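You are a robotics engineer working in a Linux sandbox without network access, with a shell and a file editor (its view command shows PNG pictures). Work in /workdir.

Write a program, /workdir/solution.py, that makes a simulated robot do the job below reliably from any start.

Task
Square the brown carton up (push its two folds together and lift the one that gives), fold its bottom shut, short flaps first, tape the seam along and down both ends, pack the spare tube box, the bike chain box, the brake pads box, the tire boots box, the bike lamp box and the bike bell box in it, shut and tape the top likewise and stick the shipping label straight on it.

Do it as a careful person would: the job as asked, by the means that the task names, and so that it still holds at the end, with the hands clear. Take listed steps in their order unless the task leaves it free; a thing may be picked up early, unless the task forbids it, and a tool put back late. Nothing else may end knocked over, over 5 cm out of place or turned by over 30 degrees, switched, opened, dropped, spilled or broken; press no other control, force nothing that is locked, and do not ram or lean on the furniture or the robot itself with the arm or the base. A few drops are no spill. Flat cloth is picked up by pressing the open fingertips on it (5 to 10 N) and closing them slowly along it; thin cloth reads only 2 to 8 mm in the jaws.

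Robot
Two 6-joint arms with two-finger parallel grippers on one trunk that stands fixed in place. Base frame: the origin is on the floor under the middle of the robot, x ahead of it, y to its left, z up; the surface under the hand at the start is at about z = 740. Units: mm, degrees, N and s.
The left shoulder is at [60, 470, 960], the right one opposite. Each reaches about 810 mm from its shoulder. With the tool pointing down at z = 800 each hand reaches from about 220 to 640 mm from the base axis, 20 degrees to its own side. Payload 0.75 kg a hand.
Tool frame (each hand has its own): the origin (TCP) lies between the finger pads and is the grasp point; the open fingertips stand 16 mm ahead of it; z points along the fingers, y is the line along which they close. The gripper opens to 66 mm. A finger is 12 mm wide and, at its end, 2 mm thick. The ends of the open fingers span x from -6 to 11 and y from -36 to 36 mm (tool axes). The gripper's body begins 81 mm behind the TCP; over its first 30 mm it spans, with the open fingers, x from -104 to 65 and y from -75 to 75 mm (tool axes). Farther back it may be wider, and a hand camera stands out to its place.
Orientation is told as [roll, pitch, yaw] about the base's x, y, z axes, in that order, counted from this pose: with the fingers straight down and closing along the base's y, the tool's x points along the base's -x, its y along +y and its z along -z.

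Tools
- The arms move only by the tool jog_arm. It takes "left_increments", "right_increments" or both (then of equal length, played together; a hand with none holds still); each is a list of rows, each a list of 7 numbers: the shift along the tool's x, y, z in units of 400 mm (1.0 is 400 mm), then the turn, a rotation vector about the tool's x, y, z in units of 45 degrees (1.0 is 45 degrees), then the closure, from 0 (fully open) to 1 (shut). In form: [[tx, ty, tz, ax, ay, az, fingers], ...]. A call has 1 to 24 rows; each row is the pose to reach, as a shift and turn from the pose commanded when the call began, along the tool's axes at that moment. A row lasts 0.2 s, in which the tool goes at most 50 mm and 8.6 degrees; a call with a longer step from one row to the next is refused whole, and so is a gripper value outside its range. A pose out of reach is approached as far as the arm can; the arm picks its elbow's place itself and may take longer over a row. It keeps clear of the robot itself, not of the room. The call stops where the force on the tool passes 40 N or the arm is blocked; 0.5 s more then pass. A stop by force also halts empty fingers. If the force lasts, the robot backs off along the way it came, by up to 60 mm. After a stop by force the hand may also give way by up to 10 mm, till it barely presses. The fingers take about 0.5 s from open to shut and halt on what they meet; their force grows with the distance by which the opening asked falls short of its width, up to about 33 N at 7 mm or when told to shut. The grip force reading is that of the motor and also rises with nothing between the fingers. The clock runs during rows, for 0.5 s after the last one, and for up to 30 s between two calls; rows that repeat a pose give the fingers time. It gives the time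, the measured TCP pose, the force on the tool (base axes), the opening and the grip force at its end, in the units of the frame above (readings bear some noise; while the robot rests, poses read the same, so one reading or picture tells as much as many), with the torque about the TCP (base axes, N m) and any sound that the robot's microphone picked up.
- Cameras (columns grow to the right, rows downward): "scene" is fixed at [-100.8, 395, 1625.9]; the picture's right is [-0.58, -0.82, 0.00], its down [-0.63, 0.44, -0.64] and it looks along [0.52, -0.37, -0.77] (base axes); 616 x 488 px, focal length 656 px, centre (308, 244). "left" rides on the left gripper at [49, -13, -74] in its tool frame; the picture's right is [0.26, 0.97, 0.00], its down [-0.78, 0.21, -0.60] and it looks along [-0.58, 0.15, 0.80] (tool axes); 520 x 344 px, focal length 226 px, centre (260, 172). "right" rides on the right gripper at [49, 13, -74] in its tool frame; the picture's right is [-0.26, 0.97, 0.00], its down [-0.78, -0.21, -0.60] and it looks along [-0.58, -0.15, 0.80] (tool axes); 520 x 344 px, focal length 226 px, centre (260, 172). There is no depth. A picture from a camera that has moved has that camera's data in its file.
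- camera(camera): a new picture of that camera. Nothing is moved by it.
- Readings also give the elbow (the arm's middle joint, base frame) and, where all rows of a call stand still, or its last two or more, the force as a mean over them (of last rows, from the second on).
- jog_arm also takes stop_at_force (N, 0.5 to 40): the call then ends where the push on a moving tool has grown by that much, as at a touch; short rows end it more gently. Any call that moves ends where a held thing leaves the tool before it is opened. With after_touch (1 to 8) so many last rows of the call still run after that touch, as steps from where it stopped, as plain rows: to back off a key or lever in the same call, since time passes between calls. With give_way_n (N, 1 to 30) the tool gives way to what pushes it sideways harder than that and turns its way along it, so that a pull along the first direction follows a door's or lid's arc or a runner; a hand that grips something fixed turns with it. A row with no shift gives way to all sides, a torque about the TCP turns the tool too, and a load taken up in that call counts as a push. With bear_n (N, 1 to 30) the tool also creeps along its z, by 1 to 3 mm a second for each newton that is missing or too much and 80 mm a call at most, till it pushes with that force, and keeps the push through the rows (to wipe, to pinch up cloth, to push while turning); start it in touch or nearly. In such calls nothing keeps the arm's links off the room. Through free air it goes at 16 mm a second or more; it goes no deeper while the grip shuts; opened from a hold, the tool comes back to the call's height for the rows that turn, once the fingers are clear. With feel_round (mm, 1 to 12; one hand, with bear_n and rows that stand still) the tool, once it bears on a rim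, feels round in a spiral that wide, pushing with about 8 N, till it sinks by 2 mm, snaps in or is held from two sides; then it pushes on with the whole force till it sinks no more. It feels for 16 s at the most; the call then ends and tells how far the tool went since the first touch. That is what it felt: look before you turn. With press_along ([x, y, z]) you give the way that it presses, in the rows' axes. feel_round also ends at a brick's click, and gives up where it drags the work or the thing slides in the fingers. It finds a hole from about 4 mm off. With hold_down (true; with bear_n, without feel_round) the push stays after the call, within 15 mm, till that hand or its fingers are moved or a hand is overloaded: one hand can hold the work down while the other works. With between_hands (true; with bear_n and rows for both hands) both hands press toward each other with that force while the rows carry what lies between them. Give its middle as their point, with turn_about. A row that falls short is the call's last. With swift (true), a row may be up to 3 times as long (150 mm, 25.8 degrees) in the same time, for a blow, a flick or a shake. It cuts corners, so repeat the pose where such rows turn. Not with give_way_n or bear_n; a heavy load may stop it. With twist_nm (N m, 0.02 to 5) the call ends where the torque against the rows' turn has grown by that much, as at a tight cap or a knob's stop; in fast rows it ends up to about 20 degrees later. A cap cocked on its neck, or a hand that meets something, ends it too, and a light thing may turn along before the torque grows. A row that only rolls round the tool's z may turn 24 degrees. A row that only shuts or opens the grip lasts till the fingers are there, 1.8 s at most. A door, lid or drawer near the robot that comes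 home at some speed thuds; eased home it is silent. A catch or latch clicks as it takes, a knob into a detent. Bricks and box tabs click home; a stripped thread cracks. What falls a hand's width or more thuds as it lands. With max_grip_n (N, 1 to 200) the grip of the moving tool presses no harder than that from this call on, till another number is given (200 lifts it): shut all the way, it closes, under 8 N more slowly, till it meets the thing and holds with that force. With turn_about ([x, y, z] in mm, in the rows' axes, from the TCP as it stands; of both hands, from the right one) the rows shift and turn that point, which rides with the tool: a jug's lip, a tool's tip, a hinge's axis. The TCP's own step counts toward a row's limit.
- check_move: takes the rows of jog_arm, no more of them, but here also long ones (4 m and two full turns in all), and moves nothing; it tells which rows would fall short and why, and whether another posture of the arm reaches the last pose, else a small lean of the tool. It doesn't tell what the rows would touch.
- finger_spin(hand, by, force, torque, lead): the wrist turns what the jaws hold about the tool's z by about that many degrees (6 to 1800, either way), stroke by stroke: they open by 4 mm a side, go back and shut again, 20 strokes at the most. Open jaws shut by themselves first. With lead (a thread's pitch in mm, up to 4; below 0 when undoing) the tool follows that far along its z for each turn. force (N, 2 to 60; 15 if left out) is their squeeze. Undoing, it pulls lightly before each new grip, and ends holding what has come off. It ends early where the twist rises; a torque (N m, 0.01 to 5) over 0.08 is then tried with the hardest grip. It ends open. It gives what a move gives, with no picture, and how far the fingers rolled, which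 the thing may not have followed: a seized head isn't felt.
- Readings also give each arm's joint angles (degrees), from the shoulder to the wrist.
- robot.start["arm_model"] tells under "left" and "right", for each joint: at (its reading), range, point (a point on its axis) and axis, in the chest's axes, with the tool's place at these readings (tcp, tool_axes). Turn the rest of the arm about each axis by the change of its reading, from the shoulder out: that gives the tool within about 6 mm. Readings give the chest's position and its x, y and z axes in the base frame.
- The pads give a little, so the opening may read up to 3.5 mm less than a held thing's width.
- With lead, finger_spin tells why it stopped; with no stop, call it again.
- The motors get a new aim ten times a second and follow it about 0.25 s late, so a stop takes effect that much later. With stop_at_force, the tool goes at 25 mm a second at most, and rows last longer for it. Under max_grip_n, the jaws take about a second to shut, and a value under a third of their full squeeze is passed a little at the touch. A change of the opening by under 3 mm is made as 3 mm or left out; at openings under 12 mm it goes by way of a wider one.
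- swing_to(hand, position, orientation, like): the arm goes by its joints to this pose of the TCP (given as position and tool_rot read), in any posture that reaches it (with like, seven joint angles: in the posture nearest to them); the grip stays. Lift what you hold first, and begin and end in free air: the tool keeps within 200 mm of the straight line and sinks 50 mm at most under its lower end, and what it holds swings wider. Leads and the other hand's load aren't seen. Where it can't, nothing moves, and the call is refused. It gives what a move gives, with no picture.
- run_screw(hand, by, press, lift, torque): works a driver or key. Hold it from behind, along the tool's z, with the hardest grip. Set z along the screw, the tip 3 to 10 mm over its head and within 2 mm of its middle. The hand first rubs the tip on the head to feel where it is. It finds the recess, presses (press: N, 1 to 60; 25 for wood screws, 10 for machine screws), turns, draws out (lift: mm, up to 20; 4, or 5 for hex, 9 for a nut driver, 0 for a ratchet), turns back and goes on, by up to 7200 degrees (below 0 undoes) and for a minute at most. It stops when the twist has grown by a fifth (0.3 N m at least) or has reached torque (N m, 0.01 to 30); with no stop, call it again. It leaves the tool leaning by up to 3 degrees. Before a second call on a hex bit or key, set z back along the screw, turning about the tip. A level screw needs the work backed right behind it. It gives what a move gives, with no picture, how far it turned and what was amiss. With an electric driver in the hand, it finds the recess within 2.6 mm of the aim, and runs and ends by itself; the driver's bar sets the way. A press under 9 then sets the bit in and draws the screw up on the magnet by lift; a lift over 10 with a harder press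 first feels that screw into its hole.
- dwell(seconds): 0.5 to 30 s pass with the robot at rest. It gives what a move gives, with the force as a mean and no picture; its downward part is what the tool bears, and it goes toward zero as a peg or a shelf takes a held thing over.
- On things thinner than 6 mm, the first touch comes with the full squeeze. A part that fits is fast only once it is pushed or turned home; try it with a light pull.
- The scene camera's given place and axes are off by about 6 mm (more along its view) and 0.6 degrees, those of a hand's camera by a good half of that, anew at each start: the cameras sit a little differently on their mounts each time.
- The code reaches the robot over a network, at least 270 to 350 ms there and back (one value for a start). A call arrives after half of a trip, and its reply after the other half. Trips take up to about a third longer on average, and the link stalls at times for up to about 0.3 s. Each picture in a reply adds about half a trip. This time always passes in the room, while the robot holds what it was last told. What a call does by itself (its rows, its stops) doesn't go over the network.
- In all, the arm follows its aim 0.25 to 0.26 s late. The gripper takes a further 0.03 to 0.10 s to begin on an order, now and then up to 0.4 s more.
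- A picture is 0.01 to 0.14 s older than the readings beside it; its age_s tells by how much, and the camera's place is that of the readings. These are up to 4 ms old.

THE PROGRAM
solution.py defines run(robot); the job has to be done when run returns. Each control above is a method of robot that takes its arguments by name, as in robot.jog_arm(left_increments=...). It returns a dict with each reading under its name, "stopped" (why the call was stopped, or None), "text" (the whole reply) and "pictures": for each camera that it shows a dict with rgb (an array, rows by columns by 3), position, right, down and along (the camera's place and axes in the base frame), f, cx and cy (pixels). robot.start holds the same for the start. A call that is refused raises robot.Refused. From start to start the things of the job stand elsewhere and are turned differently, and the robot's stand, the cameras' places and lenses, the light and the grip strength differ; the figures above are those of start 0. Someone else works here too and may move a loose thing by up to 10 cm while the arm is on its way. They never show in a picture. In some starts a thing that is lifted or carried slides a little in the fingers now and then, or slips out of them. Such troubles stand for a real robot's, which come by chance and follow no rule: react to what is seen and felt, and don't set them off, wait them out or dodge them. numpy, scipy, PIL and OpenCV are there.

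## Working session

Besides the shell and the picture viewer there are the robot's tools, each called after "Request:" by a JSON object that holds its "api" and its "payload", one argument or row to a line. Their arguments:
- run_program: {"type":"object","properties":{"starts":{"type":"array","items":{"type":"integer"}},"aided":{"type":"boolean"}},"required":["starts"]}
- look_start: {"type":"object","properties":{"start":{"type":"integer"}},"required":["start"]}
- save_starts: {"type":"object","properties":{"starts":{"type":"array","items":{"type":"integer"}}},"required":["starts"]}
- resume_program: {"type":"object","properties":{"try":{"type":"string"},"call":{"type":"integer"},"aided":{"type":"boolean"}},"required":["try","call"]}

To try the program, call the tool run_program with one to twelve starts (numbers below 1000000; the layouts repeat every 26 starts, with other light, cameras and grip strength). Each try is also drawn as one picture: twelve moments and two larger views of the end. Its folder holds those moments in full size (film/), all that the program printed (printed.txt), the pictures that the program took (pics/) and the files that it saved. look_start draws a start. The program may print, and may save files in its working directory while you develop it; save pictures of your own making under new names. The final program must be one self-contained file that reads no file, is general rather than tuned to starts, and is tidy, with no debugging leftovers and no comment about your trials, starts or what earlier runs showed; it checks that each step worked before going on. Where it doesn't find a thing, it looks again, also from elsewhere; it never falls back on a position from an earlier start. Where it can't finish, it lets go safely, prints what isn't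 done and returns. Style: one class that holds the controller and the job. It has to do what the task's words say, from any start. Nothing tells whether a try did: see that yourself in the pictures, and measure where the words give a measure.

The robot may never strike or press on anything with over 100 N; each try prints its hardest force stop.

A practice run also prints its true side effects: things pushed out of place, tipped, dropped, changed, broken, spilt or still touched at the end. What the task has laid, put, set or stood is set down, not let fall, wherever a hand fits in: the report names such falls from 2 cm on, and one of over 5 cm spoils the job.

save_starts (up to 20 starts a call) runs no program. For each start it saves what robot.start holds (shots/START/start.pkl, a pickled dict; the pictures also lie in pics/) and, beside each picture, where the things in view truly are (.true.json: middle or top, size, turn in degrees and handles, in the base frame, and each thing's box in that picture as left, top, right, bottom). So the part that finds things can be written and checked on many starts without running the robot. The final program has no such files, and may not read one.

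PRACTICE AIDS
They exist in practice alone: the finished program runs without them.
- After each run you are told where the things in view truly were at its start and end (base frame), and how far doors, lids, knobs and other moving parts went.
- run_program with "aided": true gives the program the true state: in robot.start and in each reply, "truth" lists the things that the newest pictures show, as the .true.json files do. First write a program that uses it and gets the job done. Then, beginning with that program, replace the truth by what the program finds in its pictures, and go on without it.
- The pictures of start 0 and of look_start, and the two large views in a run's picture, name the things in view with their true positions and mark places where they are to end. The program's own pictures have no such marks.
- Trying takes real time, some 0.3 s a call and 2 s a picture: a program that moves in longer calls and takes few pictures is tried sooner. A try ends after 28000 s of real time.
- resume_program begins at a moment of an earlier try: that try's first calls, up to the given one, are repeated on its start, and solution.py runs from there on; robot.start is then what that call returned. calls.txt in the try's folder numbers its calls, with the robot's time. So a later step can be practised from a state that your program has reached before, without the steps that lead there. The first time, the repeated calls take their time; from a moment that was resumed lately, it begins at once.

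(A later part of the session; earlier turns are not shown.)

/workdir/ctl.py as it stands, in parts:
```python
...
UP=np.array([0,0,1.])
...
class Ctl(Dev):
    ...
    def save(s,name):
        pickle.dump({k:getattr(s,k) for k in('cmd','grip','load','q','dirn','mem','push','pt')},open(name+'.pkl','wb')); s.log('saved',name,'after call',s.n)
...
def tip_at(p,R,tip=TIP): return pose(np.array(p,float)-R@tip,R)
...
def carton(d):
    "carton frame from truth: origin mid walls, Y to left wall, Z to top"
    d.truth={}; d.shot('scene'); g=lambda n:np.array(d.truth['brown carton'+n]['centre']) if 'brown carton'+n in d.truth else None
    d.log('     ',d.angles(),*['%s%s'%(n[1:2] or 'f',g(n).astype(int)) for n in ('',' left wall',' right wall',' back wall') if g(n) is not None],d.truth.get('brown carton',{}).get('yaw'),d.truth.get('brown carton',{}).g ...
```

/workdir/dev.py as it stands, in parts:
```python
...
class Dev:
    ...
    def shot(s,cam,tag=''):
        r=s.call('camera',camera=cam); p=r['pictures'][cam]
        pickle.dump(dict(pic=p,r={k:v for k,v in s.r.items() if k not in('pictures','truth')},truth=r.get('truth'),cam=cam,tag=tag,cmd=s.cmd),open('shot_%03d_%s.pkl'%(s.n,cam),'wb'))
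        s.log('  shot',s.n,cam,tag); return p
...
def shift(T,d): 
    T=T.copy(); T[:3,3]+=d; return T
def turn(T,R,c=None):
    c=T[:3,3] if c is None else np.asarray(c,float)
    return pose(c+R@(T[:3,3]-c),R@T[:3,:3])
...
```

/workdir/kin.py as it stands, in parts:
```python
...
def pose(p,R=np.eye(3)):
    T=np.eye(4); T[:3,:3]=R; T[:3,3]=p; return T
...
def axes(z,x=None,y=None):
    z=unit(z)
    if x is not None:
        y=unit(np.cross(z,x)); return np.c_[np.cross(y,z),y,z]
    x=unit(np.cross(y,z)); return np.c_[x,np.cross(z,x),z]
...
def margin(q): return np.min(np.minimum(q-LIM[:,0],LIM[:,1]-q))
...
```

View /workdir/v/a.png

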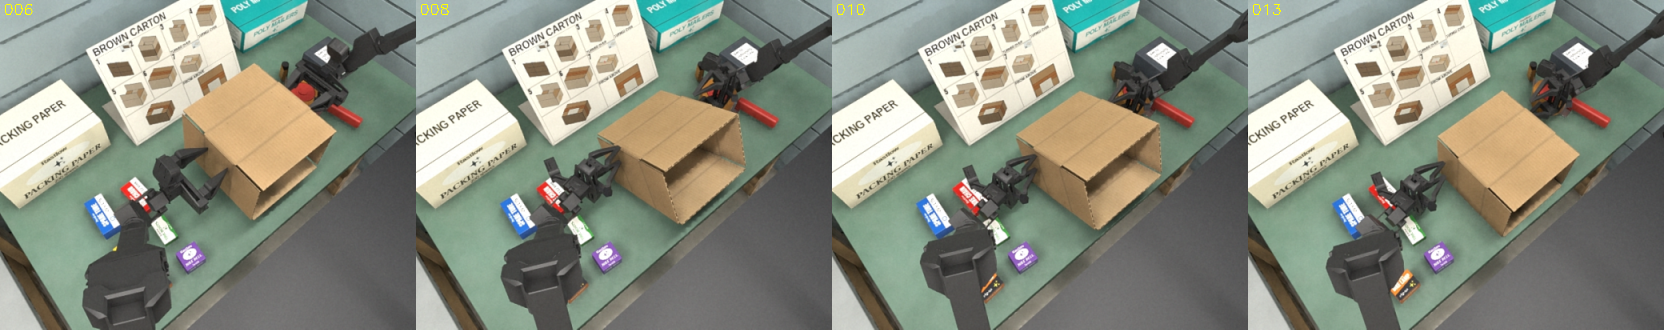

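```bash
cd /workdir
cat > geo.py <<'E'
from ctl import *
import itertools
def grid(x,y,z,step=16):
    ax=[np.linspace(a,b,max(2,int(abs(b-a)/step)+2)) for a,b in (x,y,z)]
    P=np.array(list(itertools.product(*ax))); on=sum(np.isclose(P[:,i],a[0])|np.isclose(P[:,i],a[-1]) for i,a in enumerate(ax))
    return P[on>=1]
def hand_pts(h,gap=0,tips=True):
    s=1 if h=='right' else -1
    P=[grid((-37,30),(-75,75),(-108,-81)),grid((43,67),(13*s-12,13*s+12),(-97,-73)),grid((-125,-60),(-25,25),(-145,-92)),grid((-35,35),(-30,30),(-200,-108))]
    for z in np.arange(16 if tips else -8,-82,-12):
        k=min(76,16-z)/76
        P.append([[x,g*y,z] for x in (-1-29*k,4-3*k,9+23*k) for y in (gap/2+6.6*k,gap/2+2+32*k) for g in (1,-1)])
    return np.vstack(P)
def box(c,size,yaw=0,R=None): return (pose(c,rz(yaw) if R is None else R),np.array(size)/2)
def dist(P,b):
    T,hs=b; d=np.abs((P-T[:3,3])@T[:3,:3])-hs
    return (np.linalg.norm(np.maximum(d,0),axis=1)+np.minimum(d.max(1),0)).min()
W21={'table':box([500,0,690],[2000,2000,100]),'platform':box([0,0,735],[350,1200,200]),'boxes':box([430,295,760],[320,170,40]),
 'gun':box([440,-350,767],[310,130,54],10),'feeder':box([505,-500,778],[140,120,76]),'board':box([740,20,850],[70,340,230])}
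def arm_pts(h,q,T,gap=0,tips=True):
    _,(sh,el,wr),_=fk(h,q,True)
    return hand_pts(h,gap,tips)@T[:3,:3].T+T[:3,3], np.linspace(el,wr,8)
def check(h,Ts,W=W21,gap=0,tips=True,show=True):
    out=[]
    for flip in (0,1):
        c=ik(h,Ts[0])
        if not c: return print(h,'out of reach at 0')
        q=c[flip]; Q=[];worst={}
        for i,T in enumerate(Ts):
            c=ik(h,T)
            if not c: return print(h,'out of reach at',i)
            q=min([q+(k-q+180)%360-180 for k in c],key=lambda k:np.abs(k-q).sum()); Q.append(q)
            P,A=arm_pts(h,q,T,gap,tips)
            for n,b in W.items(): worst[n]=min(worst.get(n,(99,0)),(int(min(dist(P,b),dist(A,b)-32)),i))
        Q=np.array(Q); m=min(margin(q) for q in Q)
        if m>0: print(h,flip,'margin %d'%m,'J3min %d'%Q[:,2].min(),'|J5|min %d'%np.abs(Q[:,4]).min(),'step %d'%(np.abs(np.diff(Q,axis=0)).max() if len(Q)>1 else 0),Q[0].astype(int),Q[-1].astype(int),{n:v for n,v in worst.items() if v[0]<30})
def press(K,p,n,x,lean,off=0):
    "shut tips on carton K at p, inward normal n; x: tool x before leaning; lean: vector (deg, carton frame) toward which the tool points"
    lean=np.array(lean,float); R=Rot.from_rotvec(np.cross(n,lean),degrees=True).as_matrix()@axes(n,x=x)
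    m=R.T@n; back=5*abs(m[0])+2*abs(m[1])
    return K@tip_at(np.array(p,float)-n*(off+back),R)
E
cat > t1.py <<'E'
from geo import *
K0=pose([403.5,-35.5,823],np.c_[-UP,Y,X]); K1=shift(K0,[-10,0,85]); K2=turn(K1,ry(90)); K2[2,3]=871
Ks=[K0,K1]+[turn(K1,ry(a)) for a in range(10,91,10)]+[K2]
for name,x,l1 in (('near',-UP,[0,0,32]),('far',UP,[0,0,0]),('far',UP,[0,0,10])):
    print(name)
    ls=[np.array([40,0,0.])]+[np.array([40,0,0.])*(1-u)+u*np.array(l1) for u in np.linspace(0,1,10)]+[l1]
    for h,s in (('left',1),('right',-1)): check(h,[press(K,[-4,118*s,0],-s*Y,x,l) for K,l in zip(Ks,ls)])
E
python3 t1.py
```

```text
near
left 0 margin 38 J3min 105 |J5|min 41 step 17 [ 32  31 105  77  41 -29] [ 30  26 110  86  46  53] {}
right 0 margin 42 J3min 112 |J5|min 46 step 16 [ 23  27 113  76  46 -37] [ 20  22 117  82  53  47] {'gun': (24, 11)}
far
left 1 margin 26 J3min 101 |J5|min 40 step 17 [  33   30  107 -100  -40  -30] [ 26  41 111 -65 -78  23] {}
right 1 margin 21 J3min 107 |J5|min 45 step 17 [  23   26  115 -102  -45  -38] [ 16  39 117 -74 -83  21] {'gun': (28, 11)}
far
left 1 margin 34 J3min 103 |J5|min 40 step 17 [  33   30  107 -100  -40  -30] [ 27  35 112 -71 -67  30] {}
right 1 margin 29 J3min 110 |J5|min 45 step 17 [  23   26  115 -102  -45  -38] [ 17  33 119 -79 -73  27] {}
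```

```bash
cd /workdir && cat > e_turn.py <<'E'
from geo import *
def run(robot):
    d=Ctl(robot,state='/workdir/runs/019_start21/off.pkl')
    K0=pose([403.5,-35.5,823],np.c_[-UP,Y,X]); K1=shift(K0,[-10,0,85]); K2=turn(K1,ry(90)); K2[2,3]=871
    l0=np.array([40,0,0.]); l1=np.array([0,0,32.])
    def G(K,l,off=0): return {h:press(K,[-3,118*s,-3],-s*Y,-UP,l,off) for h,s in (('left',1),('right',-1))}
    def path(Ks,ls):
        gs=[G(K,t) for K,t in zip(Ks,ls)]; return dict(left=[g['left'] for g in gs],right=[g['right'] for g in gs])
    d.go(**G(K0,l0,40)); d.go(**G(K0,l0,2),v=8); d.go(**G(K0,l0),pl=-9*Y,pr=9*Y,n0=3)
    d.go(**G(K1,l0),v=15); carton(d)
    U=np.linspace(0,1,10)[1:]
    d.go(**path([turn(K1,ry(90*u)) for u in U[:4]],[l0*(1-u)+l1*u for u in U[:4]]),v=15); carton(d)
    d.go(**path([turn(K1,ry(90*u)) for u in U[4:]],[l0*(1-u)+l1*u for u in U[4:]]),v=15); carton(d)
    d.go(**G(K2,l1),v=8); carton(d); d.save('stood')
    d.go(pl=0,pr=0,n0=3);d.go(**G(K2,l1,25),v=8); carton(d); d.save('free')
E
```

```text
(no output)
```

Request:
{"api": "resume_program", "payload": {
  "try": "runs/019_start21",
  "call": 45,
  "aided": true
}}

```text
start 21: the program ran to its end; ended at 117 s after 14 calls; force stops 0; side effects: bs carton back is still touched; picture: runs/026_start21/film.png
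truly, at the start (base frame, mm): brown carton middle [405.0, 35.0, 742.0], turned -90.0 degrees; spare tube box middle [535.0, 345.0, 760.0], turned -4.0 degrees; brown carton inside top [360.0, 35.0, 823.0], turned -90.0 degrees; bike chain box middle [525.0, 240.0, 752.0], turned 3.0 degrees; brake pads box middle [410.0, 350.0, 751.0], turned 5.0 degrees; tire boots box middle [405.0, 245.0, 751.0], turned -6.0 degrees; bike lamp box middle [305.0, 345.0, 757.0], turned -86.0 degrees; bike bell box middle [305.0, 240.0, 759.0], turned -95.0 degrees; shipping label middle [490.0, -500.0, 815.0], turned -90.0 degrees; brown carton back bottom flap middle [314.0, -125.0, 751.0], turned to 0.0 degrees (shut 90.0, open 0.0); brown carton back wall middle [405.0, -125.0, 751.0], turned to 178.0 degrees (shut 90.0, open 0.0); brown carton front bottom flap middle [314.0, 35.0, 742.0], turned to 0.0 degrees (shut 90.0, open 0.0); brown carton left bottom flap middle [318.0, 70.0, 748.0], turned to 0.0 degrees (shut 90.0, open 0.0); brown carton back top flap middle [496.0, -125.0, 751.0], turned to 0.0 degrees (shut 90.0, open 0.0); brown carton left wall middle [405.0, 70.0, 748.0], turned to 2.0 degrees (shut 90.0, open 0.0); brown carton front top flap middle [496.0, 35.0, 742.0], turned to 0.0 degrees (shut 90.0, open 0.0)
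truly, at the end (base frame, mm): brown carton middle [386.0, -52.0, 742.0], turned -89.0 degrees; spare tube box middle [535.0, 345.0, 760.0], turned -4.0 degrees; brown carton inside top [342.0, -53.0, 823.0], turned -89.0 degrees; bike chain box middle [525.0, 240.0, 752.0], turned 3.0 degrees; tire boots box middle [406.0, 246.0, 751.0], turned -5.0 degrees; bike lamp box middle [305.0, 345.0, 757.0], turned -86.0 degrees; bike bell box middle [305.0, 240.0, 759.0], turned -95.0 degrees; shipping label middle [490.0, -500.0, 815.0], turned -90.0 degrees; brown carton back wall middle [389.0, -156.0, 867.0], turned to 130.5 degrees (shut 90.0, open 0.0); brown carton back top flap middle [480.0, -154.0, 867.0], turned to 0.2 degrees (shut 90.0, open 0.0); brown carton back bottom flap middle [298.0, -158.0, 867.0], turned to 0.2 degrees (shut 90.0, open 0.0); brown carton right bottom flap middle [303.0, -223.0, 803.0], turned to 0.0 degrees (shut 90.0, open 0.0); brown carton left wall middle [385.0, 12.0, 806.0], turned to 49.5 degrees (shut 90.0, open 0.0); brown carton left top flap middle [472.0, 14.0, 806.0], turned to 0.0 degrees (shut 90.0, open 0.0); brown carton left bottom flap middle [298.0, 10.0, 806.0], turned to 0.0 degrees (shut 90.0, open 0.0); red tape gun middle [439.0, -351.0, 769.0], turned 10.0 degrees
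truly, parts that move: brown carton back bottom flap turns from 90 (shut) to 0 (open) degrees: 0 at the start, 0 to 0.2 on the way, 0.2 at the end; brown carton back wall turns from 90 (shut) to 0 (open) degrees: 178 at the start, 86.5 to 178 on the way, 130.5 at the end; brown carton front bottom flap turns from 90 (shut) to 0 (open) degrees: 0 at the start, 0 to 0 on the way, 0 at the end; brown carton left bottom flap turns from 90 (shut) to 0 (open) degrees: 0 at the start, 0 to 0 on the way, 0 at the end; brown carton back top flap turns from 90 (shut) to 0 (open) degrees: 0 at the start, 0 to 0.2 on the way, 0.2 at the end; brown carton left wall turns from 90 (shut) to 0 (open) degrees: 2 at the start, 2 to 93.5 on the way, 49.5 at the end; brown carton front top flap turns from 90 (shut) to 0 (open) degrees: 0 at the start, 0 to 0 on the way, 0 at the end; brown carton left top flap turns from 90 (shut) to 0 (open) degrees: 0 at the start, 0 to 0 on the way, 0 at the end
```

```bash
cd /workdir && ./last.sh 5 0.7
```

```text
runs/026_start21
#1    l p[400 123 826] e[-1 -1 0] F[ 1 -1 4] | r p[ 399 -197 826] e[-1 -2 0] F[-3 -2 4]
#2    l p[399 86 826] e[-1 0 0] F[-5 4 3] | r p[ 400 -157 826] e[-1 -1 0] F[-6 -4 3]
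#3    l p[399 83 826] e[-1 -1 0] F[-6 14 3] | r p[ 401 -155 825] e[ 0 0 -1] F[ -4 -13 4]
#4    l p[375 68 914] e[-15 -16 3] F[ 0 -1 -6] | r p[ 376 -138 913] e[-14 17 2] F[ 0 -1 -6]
      kbf=0 ktf=0 kw=87 lbf=0 ltf=0 lw=92 rbf=0 rtf=0 rw=92 f[387 -56 742] l[384  64 824] r[ 390 -170  824] b[387 -50 905] -89.0 0
#6    l p[376 69 916] e[-16 -16 3] F[ 1 -1 4] | r p[ 379 -139 914] e[-13 17 2] F[3 1 2]
      kbf=0 ktf=0 kw=87 lbf=0 ltf=0 lw=92 rbf=0 rtf=0 rw=92 f[387 -56 742] l[384  64 824] r[ 390 -170  824] b[387 -50 905] -89.0 0
#8    l p[379 69 913] e[-16 -16 2] F[ 1 0 -5] | r p[ 384 -141 914] e[-12 16 2] F[ 0 0 -6]
      kbf=0 ktf=0 kw=88 lbf=0 ltf=0 lw=92 rbf=0 rtf=0 rw=92 f[387 -56 742] l[384  64 824] r[ 390 -170  824] b[387 -50 905] -89.0 0
#10    l p[378 67 878] e[-18 -18 4] F[0 1 3] | r p[ 385 -138 878] e[-11 18 4] F[1 1 3]
      kbf=0 ktf=0 kw=128 lbf=0 lw=51 rbf=0 rtf=0 rw=51 f[386 -52 742] l[385  14 807] r[ 390 -219  805] b[ 389 -152  871] -89.0 0
saved stood after call 11
#12    l p[394 83 873] e[-2 -2 -1] F[ 0 -1 2] | r p[ 398 -154 874] e[1 2 0] F[1 0 4]
#13    l p[396 110 873] e[-1 0 -1] F[ 7 -5 -6] | r p[ 396 -181 874] e[0 0 0] F[ 8 3 -6]
      kbf=0 ktf=0 kw=130 ltf=0 lw=49 rbf=0 rtf=0 rw=49 f[386 -52 742] l[385  12 806] r[ 390 -221  803] b[ 389 -156  867] -89.0 0
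saved free after call 14
```

```bash
cd /workdir && cat > e_turn.py <<'E'
from geo import *
def run(robot):
    d=Ctl(robot,state='/workdir/runs/019_start21/off.pkl')
    K0=pose([403.5,-35.5,823],np.c_[-UP,Y,X])
    def G(K,l,z,off=0): return {h:press(K,[-z,118*s,-3],-s*Y,-UP,[l,0,0],off) for h,s in (('left',1),('right',-1))}
    for l,z,v in ((40,3,3),(45,3,3),(45,40,3),(30,40,3),(20,40,3),(45,40,15)):
        d.go(**G(K0,l,z,30)); d.go(**G(K0,l,z,2),v=8); d.go(**G(K0,l,z),pl=-9*Y,pr=9*Y,n0=3); d.log('==',l,z,v)
        for dz in (15,30):
            d.go(**G(shift(K0,[0,0,dz]),l,z),v=v); carton(d)
        d.go(**G(K0,l,z),v=5); d.go(pl=0,pr=0,n0=3); d.go(**G(K0,l,z,20),v=8)
E
```

```text
(no output)
```

Request:
{"api": "resume_program", "payload": {
  "try": "runs/019_start21",
  "call": 45,
  "aided": true
}}

```text
start 21: the program ran to its end; ended at 181 s after 60 calls; force stops 0; side effects: none; picture: runs/027_start21/film.png
truly, at the start (base frame, mm): brown carton middle [405.0, 35.0, 742.0], turned -90.0 degrees; spare tube box middle [535.0, 345.0, 760.0], turned -4.0 degrees; brown carton inside top [360.0, 35.0, 823.0], turned -90.0 degrees; bike chain box middle [525.0, 240.0, 752.0], turned 3.0 degrees; brake pads box middle [410.0, 350.0, 751.0], turned 5.0 degrees; tire boots box middle [405.0, 245.0, 751.0], turned -6.0 degrees; bike lamp box middle [305.0, 345.0, 757.0], turned -86.0 degrees; bike bell box middle [305.0, 240.0, 759.0], turned -95.0 degrees; shipping label middle [490.0, -500.0, 815.0], turned -90.0 degrees; brown carton back bottom flap middle [314.0, -125.0, 751.0], turned to 0.0 degrees (shut 90.0, open 0.0); brown carton back wall middle [405.0, -125.0, 751.0], turned to 178.0 degrees (shut 90.0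, open 0.0); brown carton front bottom flap middle [314.0, 35.0, 742.0], turned to 0.0 degrees (shut 90.0, open 0.0); brown carton left bottom flap middle [318.0, 70.0, 748.0], turned to 0.0 degrees (shut 90.0, open 0.0); brown carton back top flap middle [496.0, -125.0, 751.0], turned to 0.0 degrees (shut 90.0, open 0.0); brown carton left wall middle [405.0, 70.0, 748.0], turned to 2.0 degrees (shut 90.0, open 0.0); brown carton front top flap middle [496.0, 35.0, 742.0], turned to 0.0 degrees (shut 90.0, open 0.0)
truly, at the end (base frame, mm): brown carton middle [408.0, -37.0, 742.0], turned -90.0 degrees; spare tube box middle [535.0, 345.0, 760.0], turned -4.0 degrees; bike chain box middle [525.0, 240.0, 752.0], turned 3.0 degrees; brake pads box middle [410.0, 350.0, 751.0], turned 5.0 degrees; tire boots box middle [406.0, 246.0, 751.0], turned -5.0 degrees; bike bell box middle [305.0, 240.0, 759.0], turned -95.0 degrees; shipping label middle [490.0, -500.0, 815.0], turned -90.0 degrees; brown carton left wall middle [407.0, 82.0, 824.0], turned to 91.0 degrees (shut 90.0, open 0.0); brown carton right wall middle [409.0, -152.0, 824.0], turned to 91.0 degrees (shut 90.0, open 0.0); brown carton right bottom flap middle [321.0, -153.0, 824.0], turned to -0.0 degrees (shut 90.0, open 0.0); brown carton left bottom flap middle [320.0, 81.0, 824.0], turned to 0.0 degrees (shut 90.0, open 0.0); brown carton left top flap middle [495.0, 82.0, 824.0], turned to 0.0 degrees (shut 90.0, open 0.0); brown carton right top flap middle [496.0, -152.0, 824.0], turned to -0.0 degrees (shut 90.0, open 0.0); brown carton back wall middle [408.0, -34.0, 905.0], turned to 89.0 degrees (shut 90.0, open 0.0); brown carton back bottom flap middle [317.0, -34.0, 905.0], turned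 to 0.0 degrees (shut 90.0, open 0.0); brown carton back top flap middle [499.0, -33.0, 905.0], turned to 0.0 degrees (shut 90.0, open 0.0)
truly, parts that move: brown carton back bottom flap turns from 90 (shut) to 0 (open) degrees: 0 at the start, 0 to 0 on the way, 0 at the end; brown carton back wall turns from 90 (shut) to 0 (open) degrees: 178 at the start, 86.5 to 178 on the way, 89 at the end; brown carton front bottom flap turns from 90 (shut) to 0 (open) degrees: 0 at the start, 0 to 0 on the way, 0 at the end; brown carton left bottom flap turns from 90 (shut) to 0 (open) degrees: 0 at the start, 0 to 0 on the way, 0 at the end; brown carton back top flap turns from 90 (shut) to 0 (open) degrees: 0 at the start, 0 to 0 on the way, 0 at the end; brown carton left wall turns from 90 (shut) to 0 (open) degrees: 2 at the start, 2 to 93.5 on the way, 91 at the end; brown carton front top flap turns from 90 (shut) to 0 (open) degrees: 0 at the start, 0 to 0 on the way, 0 at the end; brown carton left top flap turns from 90 (shut) to 0 (open) degrees: 0 at the start, 0 to 0 on the way, 0 at the end
```

```bash
cd /workdir && ./last.sh 4 1 200,80,520,360 | grep -A4 '==' | sed 's/ k.*rw=[0-9]*//'
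```

```text
== 40 3 3
#4    l p[398 83 839] e[-2 -1 -2] F[ 1 8 -7] | r p[ 399 -155 838] e[-2 0 -3] F[ 2 -10 -7]
      f[403 -38 755] l[403  80 837] r[ 402 -153  837] b[402 -35 919] -90.0 0
#6    l p[396 84 853] e[-4 0 -3] F[ 0 9 -7] | r p[ 397 -154 853] e[-3 0 -3] F[ 0 -10 -8]
      f[401 -38 770] l[402  81 851] r[ 401 -153  852] b[401 -34 933] -90.0 0
--
== 45 3 3
#14    l p[397 84 836] e[-4 0 -5] F[-1 10 -8] | r p[ 398 -154 839] e[-2 1 -2] F[ 1 -8 -7]
      f[403 -39 754] l[404  81 835] r[ 404 -153  837] b[404 -33 918] -90.0 1
#16    l p[397 84 853] e[-3 0 -3] F[ 0 10 -7] | r p[ 398 -154 853] e[-2 1 -3] F[ 0 -9 -7]
      f[403 -38 770] l[404  81 851] r[ 403 -152  852] b[404 -33 933] -90.0 0
--
== 45 40 3
#24    l p[397 83 874] e[-3 -1 -3] F[ 0 9 -7] | r p[ 399 -155 876] e[-2 0 -2] F[ 0 -9 -7]
      f[405 -40 755] l[406  79 836] r[ 404 -154  838] b[405 -35 919] -91.0 0
#26    l p[396 83 889] e[-4 -1 -4] F[ 0 8 -7] | r p[ 398 -155 890] e[-2 0 -3] F[ 0 -10 -7]
      f[404 -39 769] l[405  80 851] r[ 403 -154  852] b[404 -35 933] -90.0 0
--
== 30 40 3
#34    l p[400 83 876] e[ 0 0 -2] F[ 1 10 -7] | r p[ 400 -154 878] e[0 1 0] F[ 0 -10 -6]
      f[407 -38 742] l[408  80 824] r[ 407 -153  824] b[407 -35 905] -90.0 0
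#36    l p[400 83 890] e[ 0 0 -3] F[ 1 8 -6] | r p[ 399 -153 893] e[-1 1 0] F[-1 -9 -6]
      f[407 -38 742] l[408  80 824] r[ 407 -153  824] b[407 -35 905] -90.0 0
--
== 20 40 3
#44    l p[401 83 878] e[1 0 0] F[ 8 7 -7] | r p[ 401 -154 875] e[ 1 1 -3] F[ 3 -10 -6]
      f[407 -37 742] l[408  80 824] r[ 407 -153  824] b[407 -35 905] -90.0 0
#46    l p[400 83 891] e[ 0 0 -2] F[ 3 8 -7] | r p[ 402 -153 893] e[1 1 0] F[ 4 -8 -7]
      f[407 -37 742] l[408  81 824] r[ 407 -153  824] b[407 -35 905] -90.0 0
--
== 45 40 15
#54    l p[399 84 876] e[-2 0 -2] F[ 1 8 -6] | r p[ 398 -154 874] e[-2 1 -4] F[ -1 -10 -8]
      f[407 -36 755] l[407  81 838] r[ 406 -153  836] b[406 -36 919] -90.0 1
#56    l p[398 84 889] e[-2 0 -4] F[-1 9 -6] | r p[ 398 -154 890] e[-2 1 -3] F[ -1 -10 -7]
      f[406 -37 769] l[407  81 851] r[ 405 -153  851] b[406 -35 933] -90.0 0
```

```bash
cd /workdir && cat > e_turn.py <<'E'
from geo import *
def run(robot):
    d=Ctl(robot,state='/workdir/runs/019_start21/off.pkl')
    K0=pose([403.5,-35.5,823],np.c_[-UP,Y,X])
    def G(K,l,psi,off=0):
        a=np.radians(psi); return {h:press(K,[-62,118*s,0],-s*Y,-X*np.cos(a)-UP*np.sin(a),[l,0,0],off) for h,s in (('left',1),('right',-1))}
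    for psi,ls in ((90,(5,10,15,25,35,42,50,60)),(45,(50,40,30,20,12)),(0,(15,25,35,45,55)),(135,(15,30,45,55)),(180,(55,15))):
      row=[]
      for l in ls:
        d.go(**G(K0,l,psi,20)); d.go(**G(K0,l,psi,2),v=8); d.go(**G(K0,l,psi),pl=-8*Y,pr=8*Y,n0=3)
        d.go(**G(shift(K0,[0,0,14]),l,psi),v=4); d.truth={}; d.shot('scene')
        row.append((l,[int(d.truth['brown carton %s wall'%n]['centre'][2]-824) for n in ('left','right') if 'brown carton %s wall'%n in d.truth]))
        d.go(**G(K0,l,psi),v=5); d.go(pl=0,pr=0,n0=3); d.go(**G(K0,l,psi,20),v=8)
      d.log('==',psi,row)
E
```

```text
(no output)
```

Request:
{"api": "resume_program", "payload": {
  "try": "runs/019_start21",
  "call": 45,
  "aided": true
}}

```text
start 21: the program ran to its end; ended at 361 s after 192 calls; force stops 0; side effects: bs carton back is still touched; picture: runs/028_start21/film.png
truly, at the start (base frame, mm): brown carton middle [405.0, 35.0, 742.0], turned -90.0 degrees; spare tube box middle [535.0, 345.0, 760.0], turned -4.0 degrees; brown carton inside top [360.0, 35.0, 823.0], turned -90.0 degrees; bike chain box middle [525.0, 240.0, 752.0], turned 3.0 degrees; brake pads box middle [410.0, 350.0, 751.0], turned 5.0 degrees; tire boots box middle [405.0, 245.0, 751.0], turned -6.0 degrees; bike lamp box middle [305.0, 345.0, 757.0], turned -86.0 degrees; bike bell box middle [305.0, 240.0, 759.0], turned -95.0 degrees; shipping label middle [490.0, -500.0, 815.0], turned -90.0 degrees; brown carton back bottom flap middle [314.0, -125.0, 751.0], turned to 0.0 degrees (shut 90.0, open 0.0); brown carton back wall middle [405.0, -125.0, 751.0], turned to 178.0 degrees (shut 90.0, open 0.0); brown carton front bottom flap middle [314.0, 35.0, 742.0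], turned to 0.0 degrees (shut 90.0, open 0.0); brown carton left bottom flap middle [318.0, 70.0, 748.0], turned to 0.0 degrees (shut 90.0, open 0.0); brown carton back top flap middle [496.0, -125.0, 751.0], turned to 0.0 degrees (shut 90.0, open 0.0); brown carton left wall middle [405.0, 70.0, 748.0], turned to 2.0 degrees (shut 90.0, open 0.0); brown carton front top flap middle [496.0, 35.0, 742.0], turned to 0.0 degrees (shut 90.0, open 0.0)
truly, at the end (base frame, mm): brown carton middle [422.0, 107.0, 742.0], turned -93.0 degrees; spare tube box middle [535.0, 345.0, 760.0], turned -4.0 degrees; brown carton inside top [378.0, 110.0, 823.0], turned -93.0 degrees; bike chain box middle [527.0, 245.0, 752.0], turned -2.0 degrees; tire boots box middle [406.0, 246.0, 751.0], turned -5.0 degrees; bike lamp box middle [305.0, 345.0, 757.0], turned -86.0 degrees; bike bell box middle [305.0, 258.0, 759.0], turned -93.0 degrees; shipping label middle [490.0, -500.0, 815.0], turned -90.0 degrees; brown carton left wall middle [427.0, 177.0, 810.0], turned to 54.8 degrees (shut 90.0, open 0.0); brown carton back wall middle [417.0, 15.0, 876.0], turned to 125.2 degrees (shut 90.0, open 0.0); brown carton left bottom flap middle [339.0, 182.0, 810.0], turned to 0.2 degrees (shut 90.0, open 0.0); brown carton back bottom flap middle [326.0, 20.0, 876.0], turned to 0.1 degrees (shut 90.0, open 0.0); brown carton left top flap middle [514.0, 172.0, 810.0], turned to 0.0 degrees (shut 90.0, open 0.0); brown carton back top flap middle [508.0, 9.0, 876.0], turned to 0.1 degrees (shut 90.0, open 0.0); brown carton right wall middle [412.0, -56.0, 808.0], turned to 54.8 degrees (shut 90.0, open 0.0); brown carton front bottom flap middle [331.0, 112.0, 742.0], turned to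 0.4 degrees (shut 90.0, open 0.0)
truly, parts that move: brown carton back bottom flap turns from 90 (shut) to 0 (open) degrees: 0 at the start, 0 to 0.1 on the way, 0.1 at the end; brown carton back wall turns from 90 (shut) to 0 (open) degrees: 178 at the start, 86.5 to 178 on the way, 125.2 at the end; brown carton front bottom flap turns from 90 (shut) to 0 (open) degrees: 0 at the start, 0 to 0.4 on the way, 0.4 at the end; brown carton left bottom flap turns from 90 (shut) to 0 (open) degrees: 0 at the start, 0 to 0.2 on the way, 0.2 at the end; brown carton back top flap turns from 90 (shut) to 0 (open) degrees: 0 at the start, 0 to 0.1 on the way, 0.1 at the end; brown carton left wall turns from 90 (shut) to 0 (open) degrees: 2 at the start, 2 to 93.5 on the way, 54.8 at the end; brown carton front top flap turns from 90 (shut) to 0 (open) degrees: 0 at the start, 0 to 0 on the way, 0 at the end; brown carton left top flap turns from 90 (shut) to 0 (open) degrees: 0 at the start, 0 to 0 on the way, 0 at the end
```

```bash
cd /workdir && ./last.sh 6 0.6 200,80,520,360 | grep  '==\|STOP\|Error'
```

```text
== 90 [(5, [11, 15]), (10, [13, 13]), (15, [12, 14]), (25, [0, 0]), (35, [0, 3]), (42, [13, 12]), (50, [11, 12]), (60, [11, 13])]
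== 45 [(50, [10, 11]), (40, [0, 0]), (30, [0, 1]), (20, [-4, 45]), (12, [-12, -14])]
== 0 [(15, [-12, -14]), (25, [-12, -15]), (35, [-12, -14]), (45, [-12, -14]), (55, [-12, -14])]
== 135 [(15, [-12, -14]), (30, [-12, -14]), (45, [-13, -15]), (55, [-12, -14])]
== 180 [(55, [-12, -14]), (15, [-12, -14])]
```

```bash
cd /workdir
cat > e_turn.py <<'E'
from geo import *
K0=pose([403.5,-35.5,823],np.c_[-UP,Y,X]); K1=shift(K0,[-10,0,85]); K2=turn(K1,ry(90)); K2[2,3]=871
def G(K,a=30,off=0,l=47):
    w=ry(-a)@X; return {h:press(K,[0,118*s,0],-s*Y,np.cross(Y,w),w*l,off) for h,s in (('left',1),('right',-1))}
def path(Ks):
    gs=[G(K) for K in Ks]; return dict(left=[g['left'] for g in gs],right=[g['right'] for g in gs])
U=np.linspace(0,1,10)[1:]
def run(robot):
    d=Ctl(robot,state='/workdir/runs/019_start21/off.pkl')
    d.go(**G(K0,off=40)); d.go(**G(K0,off=2),v=8); d.go(**G(K0),pl=-10*Y,pr=10*Y,n0=3)
    d.go(**G(K1),v=15); carton(d)
    d.go(**path([turn(K1,ry(90*u)) for u in U[:4]]),v=15); carton(d)
    d.go(**path([turn(K1,ry(90*u)) for u in U[4:]]),v=15); carton(d)
    d.go(**G(K2),v=8); carton(d); d.save('stood')
    d.go(pl=0,pr=0,n0=3);d.go(**G(K2,off=25),v=8); carton(d); d.save('free')
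if __name__=='__main__':
    p=path([K0,K1]+[turn(K1,ry(90*u)) for u in U]+[K2]); print(p['left'][0][:3,2]*100,p['left'][-1][:3,2]*100)
    for h in SIDES: check(h,p[h])
E
python3 e_turn.py
```

```text
[ 36.6 -68.2 -63.3] [-63.3 -68.2 -36.6]
left 0 margin 18 J3min 69 |J5|min 14 step 44 [ 41  25 118 129  20 -94] [26 51 69 63 91 34] {'boxes': (25, 11)}
right 0 margin 23 J3min 79 |J5|min 21 step 36 [ 32  20 128 123  27 -96] [19 46 79 59 94 26] {'gun': (6, 11)}
```

```bash
cd /workdir && cat solution.py && ls runs | tail -3 && python3 e_turn.py
```

```text
import sys; sys.path.insert(0,'/workdir')
import warnings; warnings.simplefilter("ignore")
from e_turn import run
026_start21
027_start21
028_start21
[ 36.6 -68.2 -63.3] [-63.3 -68.2 -36.6]
left 0 margin 18 J3min 69 |J5|min 14 step 44 [ 41  25 118 129  20 -94] [26 51 69 63 91 34] {'boxes': (25, 11)}
right 0 margin 23 J3min 79 |J5|min 21 step 36 [ 32  20 128 123  27 -96] [19 46 79 59 94 26] {'gun': (6, 11)}
```

Request:
{"api": "resume_program", "payload": {
  "try": "runs/019_start21",
  "call": 45,
  "aided": true
}}

```text
start 21: the program ran to its end; ended at 118 s after 14 calls; force stops 0; side effects: none; picture: runs/029_start21/film.png
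truly, at the start (base frame, mm): brown carton middle [405.0, 35.0, 742.0], turned -90.0 degrees; spare tube box middle [535.0, 345.0, 760.0], turned -4.0 degrees; brown carton inside top [360.0, 35.0, 823.0], turned -90.0 degrees; bike chain box middle [525.0, 240.0, 752.0], turned 3.0 degrees; brake pads box middle [410.0, 350.0, 751.0], turned 5.0 degrees; tire boots box middle [405.0, 245.0, 751.0], turned -6.0 degrees; bike lamp box middle [305.0, 345.0, 757.0], turned -86.0 degrees; bike bell box middle [305.0, 240.0, 759.0], turned -95.0 degrees; shipping label middle [490.0, -500.0, 815.0], turned -90.0 degrees; brown carton back bottom flap middle [314.0, -125.0, 751.0], turned to 0.0 degrees (shut 90.0, open 0.0); brown carton back wall middle [405.0, -125.0, 751.0], turned to 178.0 degrees (shut 90.0, open 0.0); brown carton front bottom flap middle [314.0, 35.0, 742.0], turned to 0.0 degrees (shut 90.0, open 0.0); brown carton left bottom flap middle [318.0, 70.0, 748.0], turned to 0.0 degrees (shut 90.0, open 0.0); brown carton back top flap middle [496.0, -125.0, 751.0], turned to 0.0 degrees (shut 90.0, open 0.0); brown carton left wall middle [405.0, 70.0, 748.0], turned to 2.0 degrees (shut 90.0, open 0.0); brown carton front top flap middle [496.0, 35.0, 742.0], turned to 0.0 degrees (shut 90.0, open 0.0)
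truly, at the end (base frame, mm): brown carton middle [313.0, -35.0, 871.0], turned -90.0 degrees; spare tube box middle [535.0, 345.0, 760.0], turned -4.0 degrees; brown carton inside top [395.0, -34.0, 916.0], turned -90.0 degrees; bike chain box middle [525.0, 240.0, 752.0], turned 3.0 degrees; tire boots box middle [406.0, 246.0, 751.0], turned -5.0 degrees; bike lamp box middle [305.0, 345.0, 757.0], turned -86.0 degrees; bike bell box middle [305.0, 240.0, 759.0], turned -95.0 degrees; shipping label middle [490.0, -500.0, 815.0], turned -90.0 degrees; brown carton right wall middle [396.0, -153.0, 871.0], turned to 88.8 degrees (shut 90.0, open 0.0); brown carton left wall middle [394.0, 81.0, 871.0], turned to 88.8 degrees (shut 90.0, open 0.0); brown carton right bottom flap middle [395.0, -153.0, 959.0], turned to -0.0 degrees (shut 90.0, open 0.0); brown carton left bottom flap middle [394.0, 81.0, 959.0], turned to 0.0 degrees (shut 90.0, open 0.0); brown carton left top flap middle [394.0, 81.0, 784.0], turned to 0.0 degrees (shut 90.0, open 0.0); brown carton right top flap middle [395.0, -153.0, 784.0], turned to -0.0 degrees (shut 90.0, open 0.0); brown carton back wall middle [477.0, -37.0, 871.0], turned to 91.2 degrees (shut 90.0, open 0.0); red tape gun middle [439.0, -351.0, 769.0], turned 10.0 degrees
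truly, parts that move: brown carton back bottom flap turns from 90 (shut) to 0 (open) degrees: 0 at the start, 0 to 0 on the way, 0 at the end; brown carton back wall turns from 90 (shut) to 0 (open) degrees: 178 at the start, 86.5 to 178 on the way, 91.2 at the end; brown carton front bottom flap turns from 90 (shut) to 0 (open) degrees: 0 at the start, 0 to 0 on the way, 0 at the end; brown carton left bottom flap turns from 90 (shut) to 0 (open) degrees: 0 at the start, 0 to 0 on the way, 0 at the end; brown carton back top flap turns from 90 (shut) to 0 (open) degrees: 0 at the start, 0 to 0 on the way, 0 at the end; brown carton left wall turns from 90 (shut) to 0 (open) degrees: 2 at the start, 2 to 93.5 on the way, 88.8 at the end; brown carton front top flap turns from 90 (shut) to 0 (open) degrees: 0 at the start, 0 to 0 on the way, 0 at the end; brown carton left top flap turns from 90 (shut) to 0 (open) degrees: 0 at the start, 0 to 0 on the way, 0 at the end
```

```bash
cd /workdir && ./last.sh 5 0.7
```

```text
runs/029_start21
#1    l p[403 125 821] e[ 0 1 -1] F[2 0 4] | r p[ 403 -195 822] e[ 0 0 -1] F[3 0 4]
#2    l p[403 86 823] e[-1 0 0] F[-4 5 3] | r p[ 402 -158 822] e[-1 -1 -1] F[-5 -5 3]
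#3    l p[402 83 822] e[-2 -1 -1] F[-3 14 3] | r p[ 403 -155 822] e[-1 0 -1] F[ -5 -15 5]
#4    l p[391 83 906] e[-2 -1 -2] F[ 2 8 -4] | r p[ 391 -154 906] e[-2 1 -2] F[ 2 -11 -6]
      kbf=0 ktf=0 kw=91 lbf=0 ltf=0 lw=88 rbf=0 rtf=0 rw=88 f[394 -35 826] l[395  81 907] r[ 393 -153  909] b[394 -37 990] -91.0 0
#6    l p[389 83 906] e[-4 -1 -2] F[-8 15 0] | r p[ 391 -154 906] e[-2 1 -2] F[ -8 -14 -1]
      kbf=0 kw=91 lbf=0 ltf=0 lw=88 rbf=0 rtf=0 rw=88 f[340 -34 845] l[393  82 906] r[ 393 -152  908] b[447 -36 969] -90.0 41
#8    l p[389 83 908] e[-4 -1 0] F[-11 16 2] | r p[ 391 -154 908] e[-3 1 0] F[-11 -14 2]
      kbf=0 kw=91 lbf=0 ltf=0 lw=88 rbf=0 rtf=0 rw=88 f[310 -34 907] l[392  81 906] r[ 392 -152  907] b[474 -37 906] -90.0 90
#10    l p[391 83 874] e[-2 -1 3] F[-11 18 6] | r p[ 394 -154 872] e[0 1 1] F[-11 -15 6]
      kbf=0 kw=91 lbf=0 ltf=0 lw=88 rbf=0 rtf=0 rw=88 f[313 -35 871] l[394  81 871] r[ 395 -153  871] b[476 -37 871] -90.0 90
saved stood after call 11
#12    l p[393 84 871] e[0 0 0] F[-8 4 3] | r p[ 395 -154 872] e[2 1 1] F[-3 -2 3]
#13    l p[393 109 869] e[ 0 0 -2] F[11 -6 -6] | r p[ 393 -181 870] e[ 0 -1 -1] F[12 4 -7]
      kw=91 lbf=0 ltf=0 lw=88 rbf=0 rtf=0 rw=88 f[313 -35 871] l[394  81 871] r[ 396 -153  871] b[477 -37 871] -90.0 90
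saved free after call 14
```

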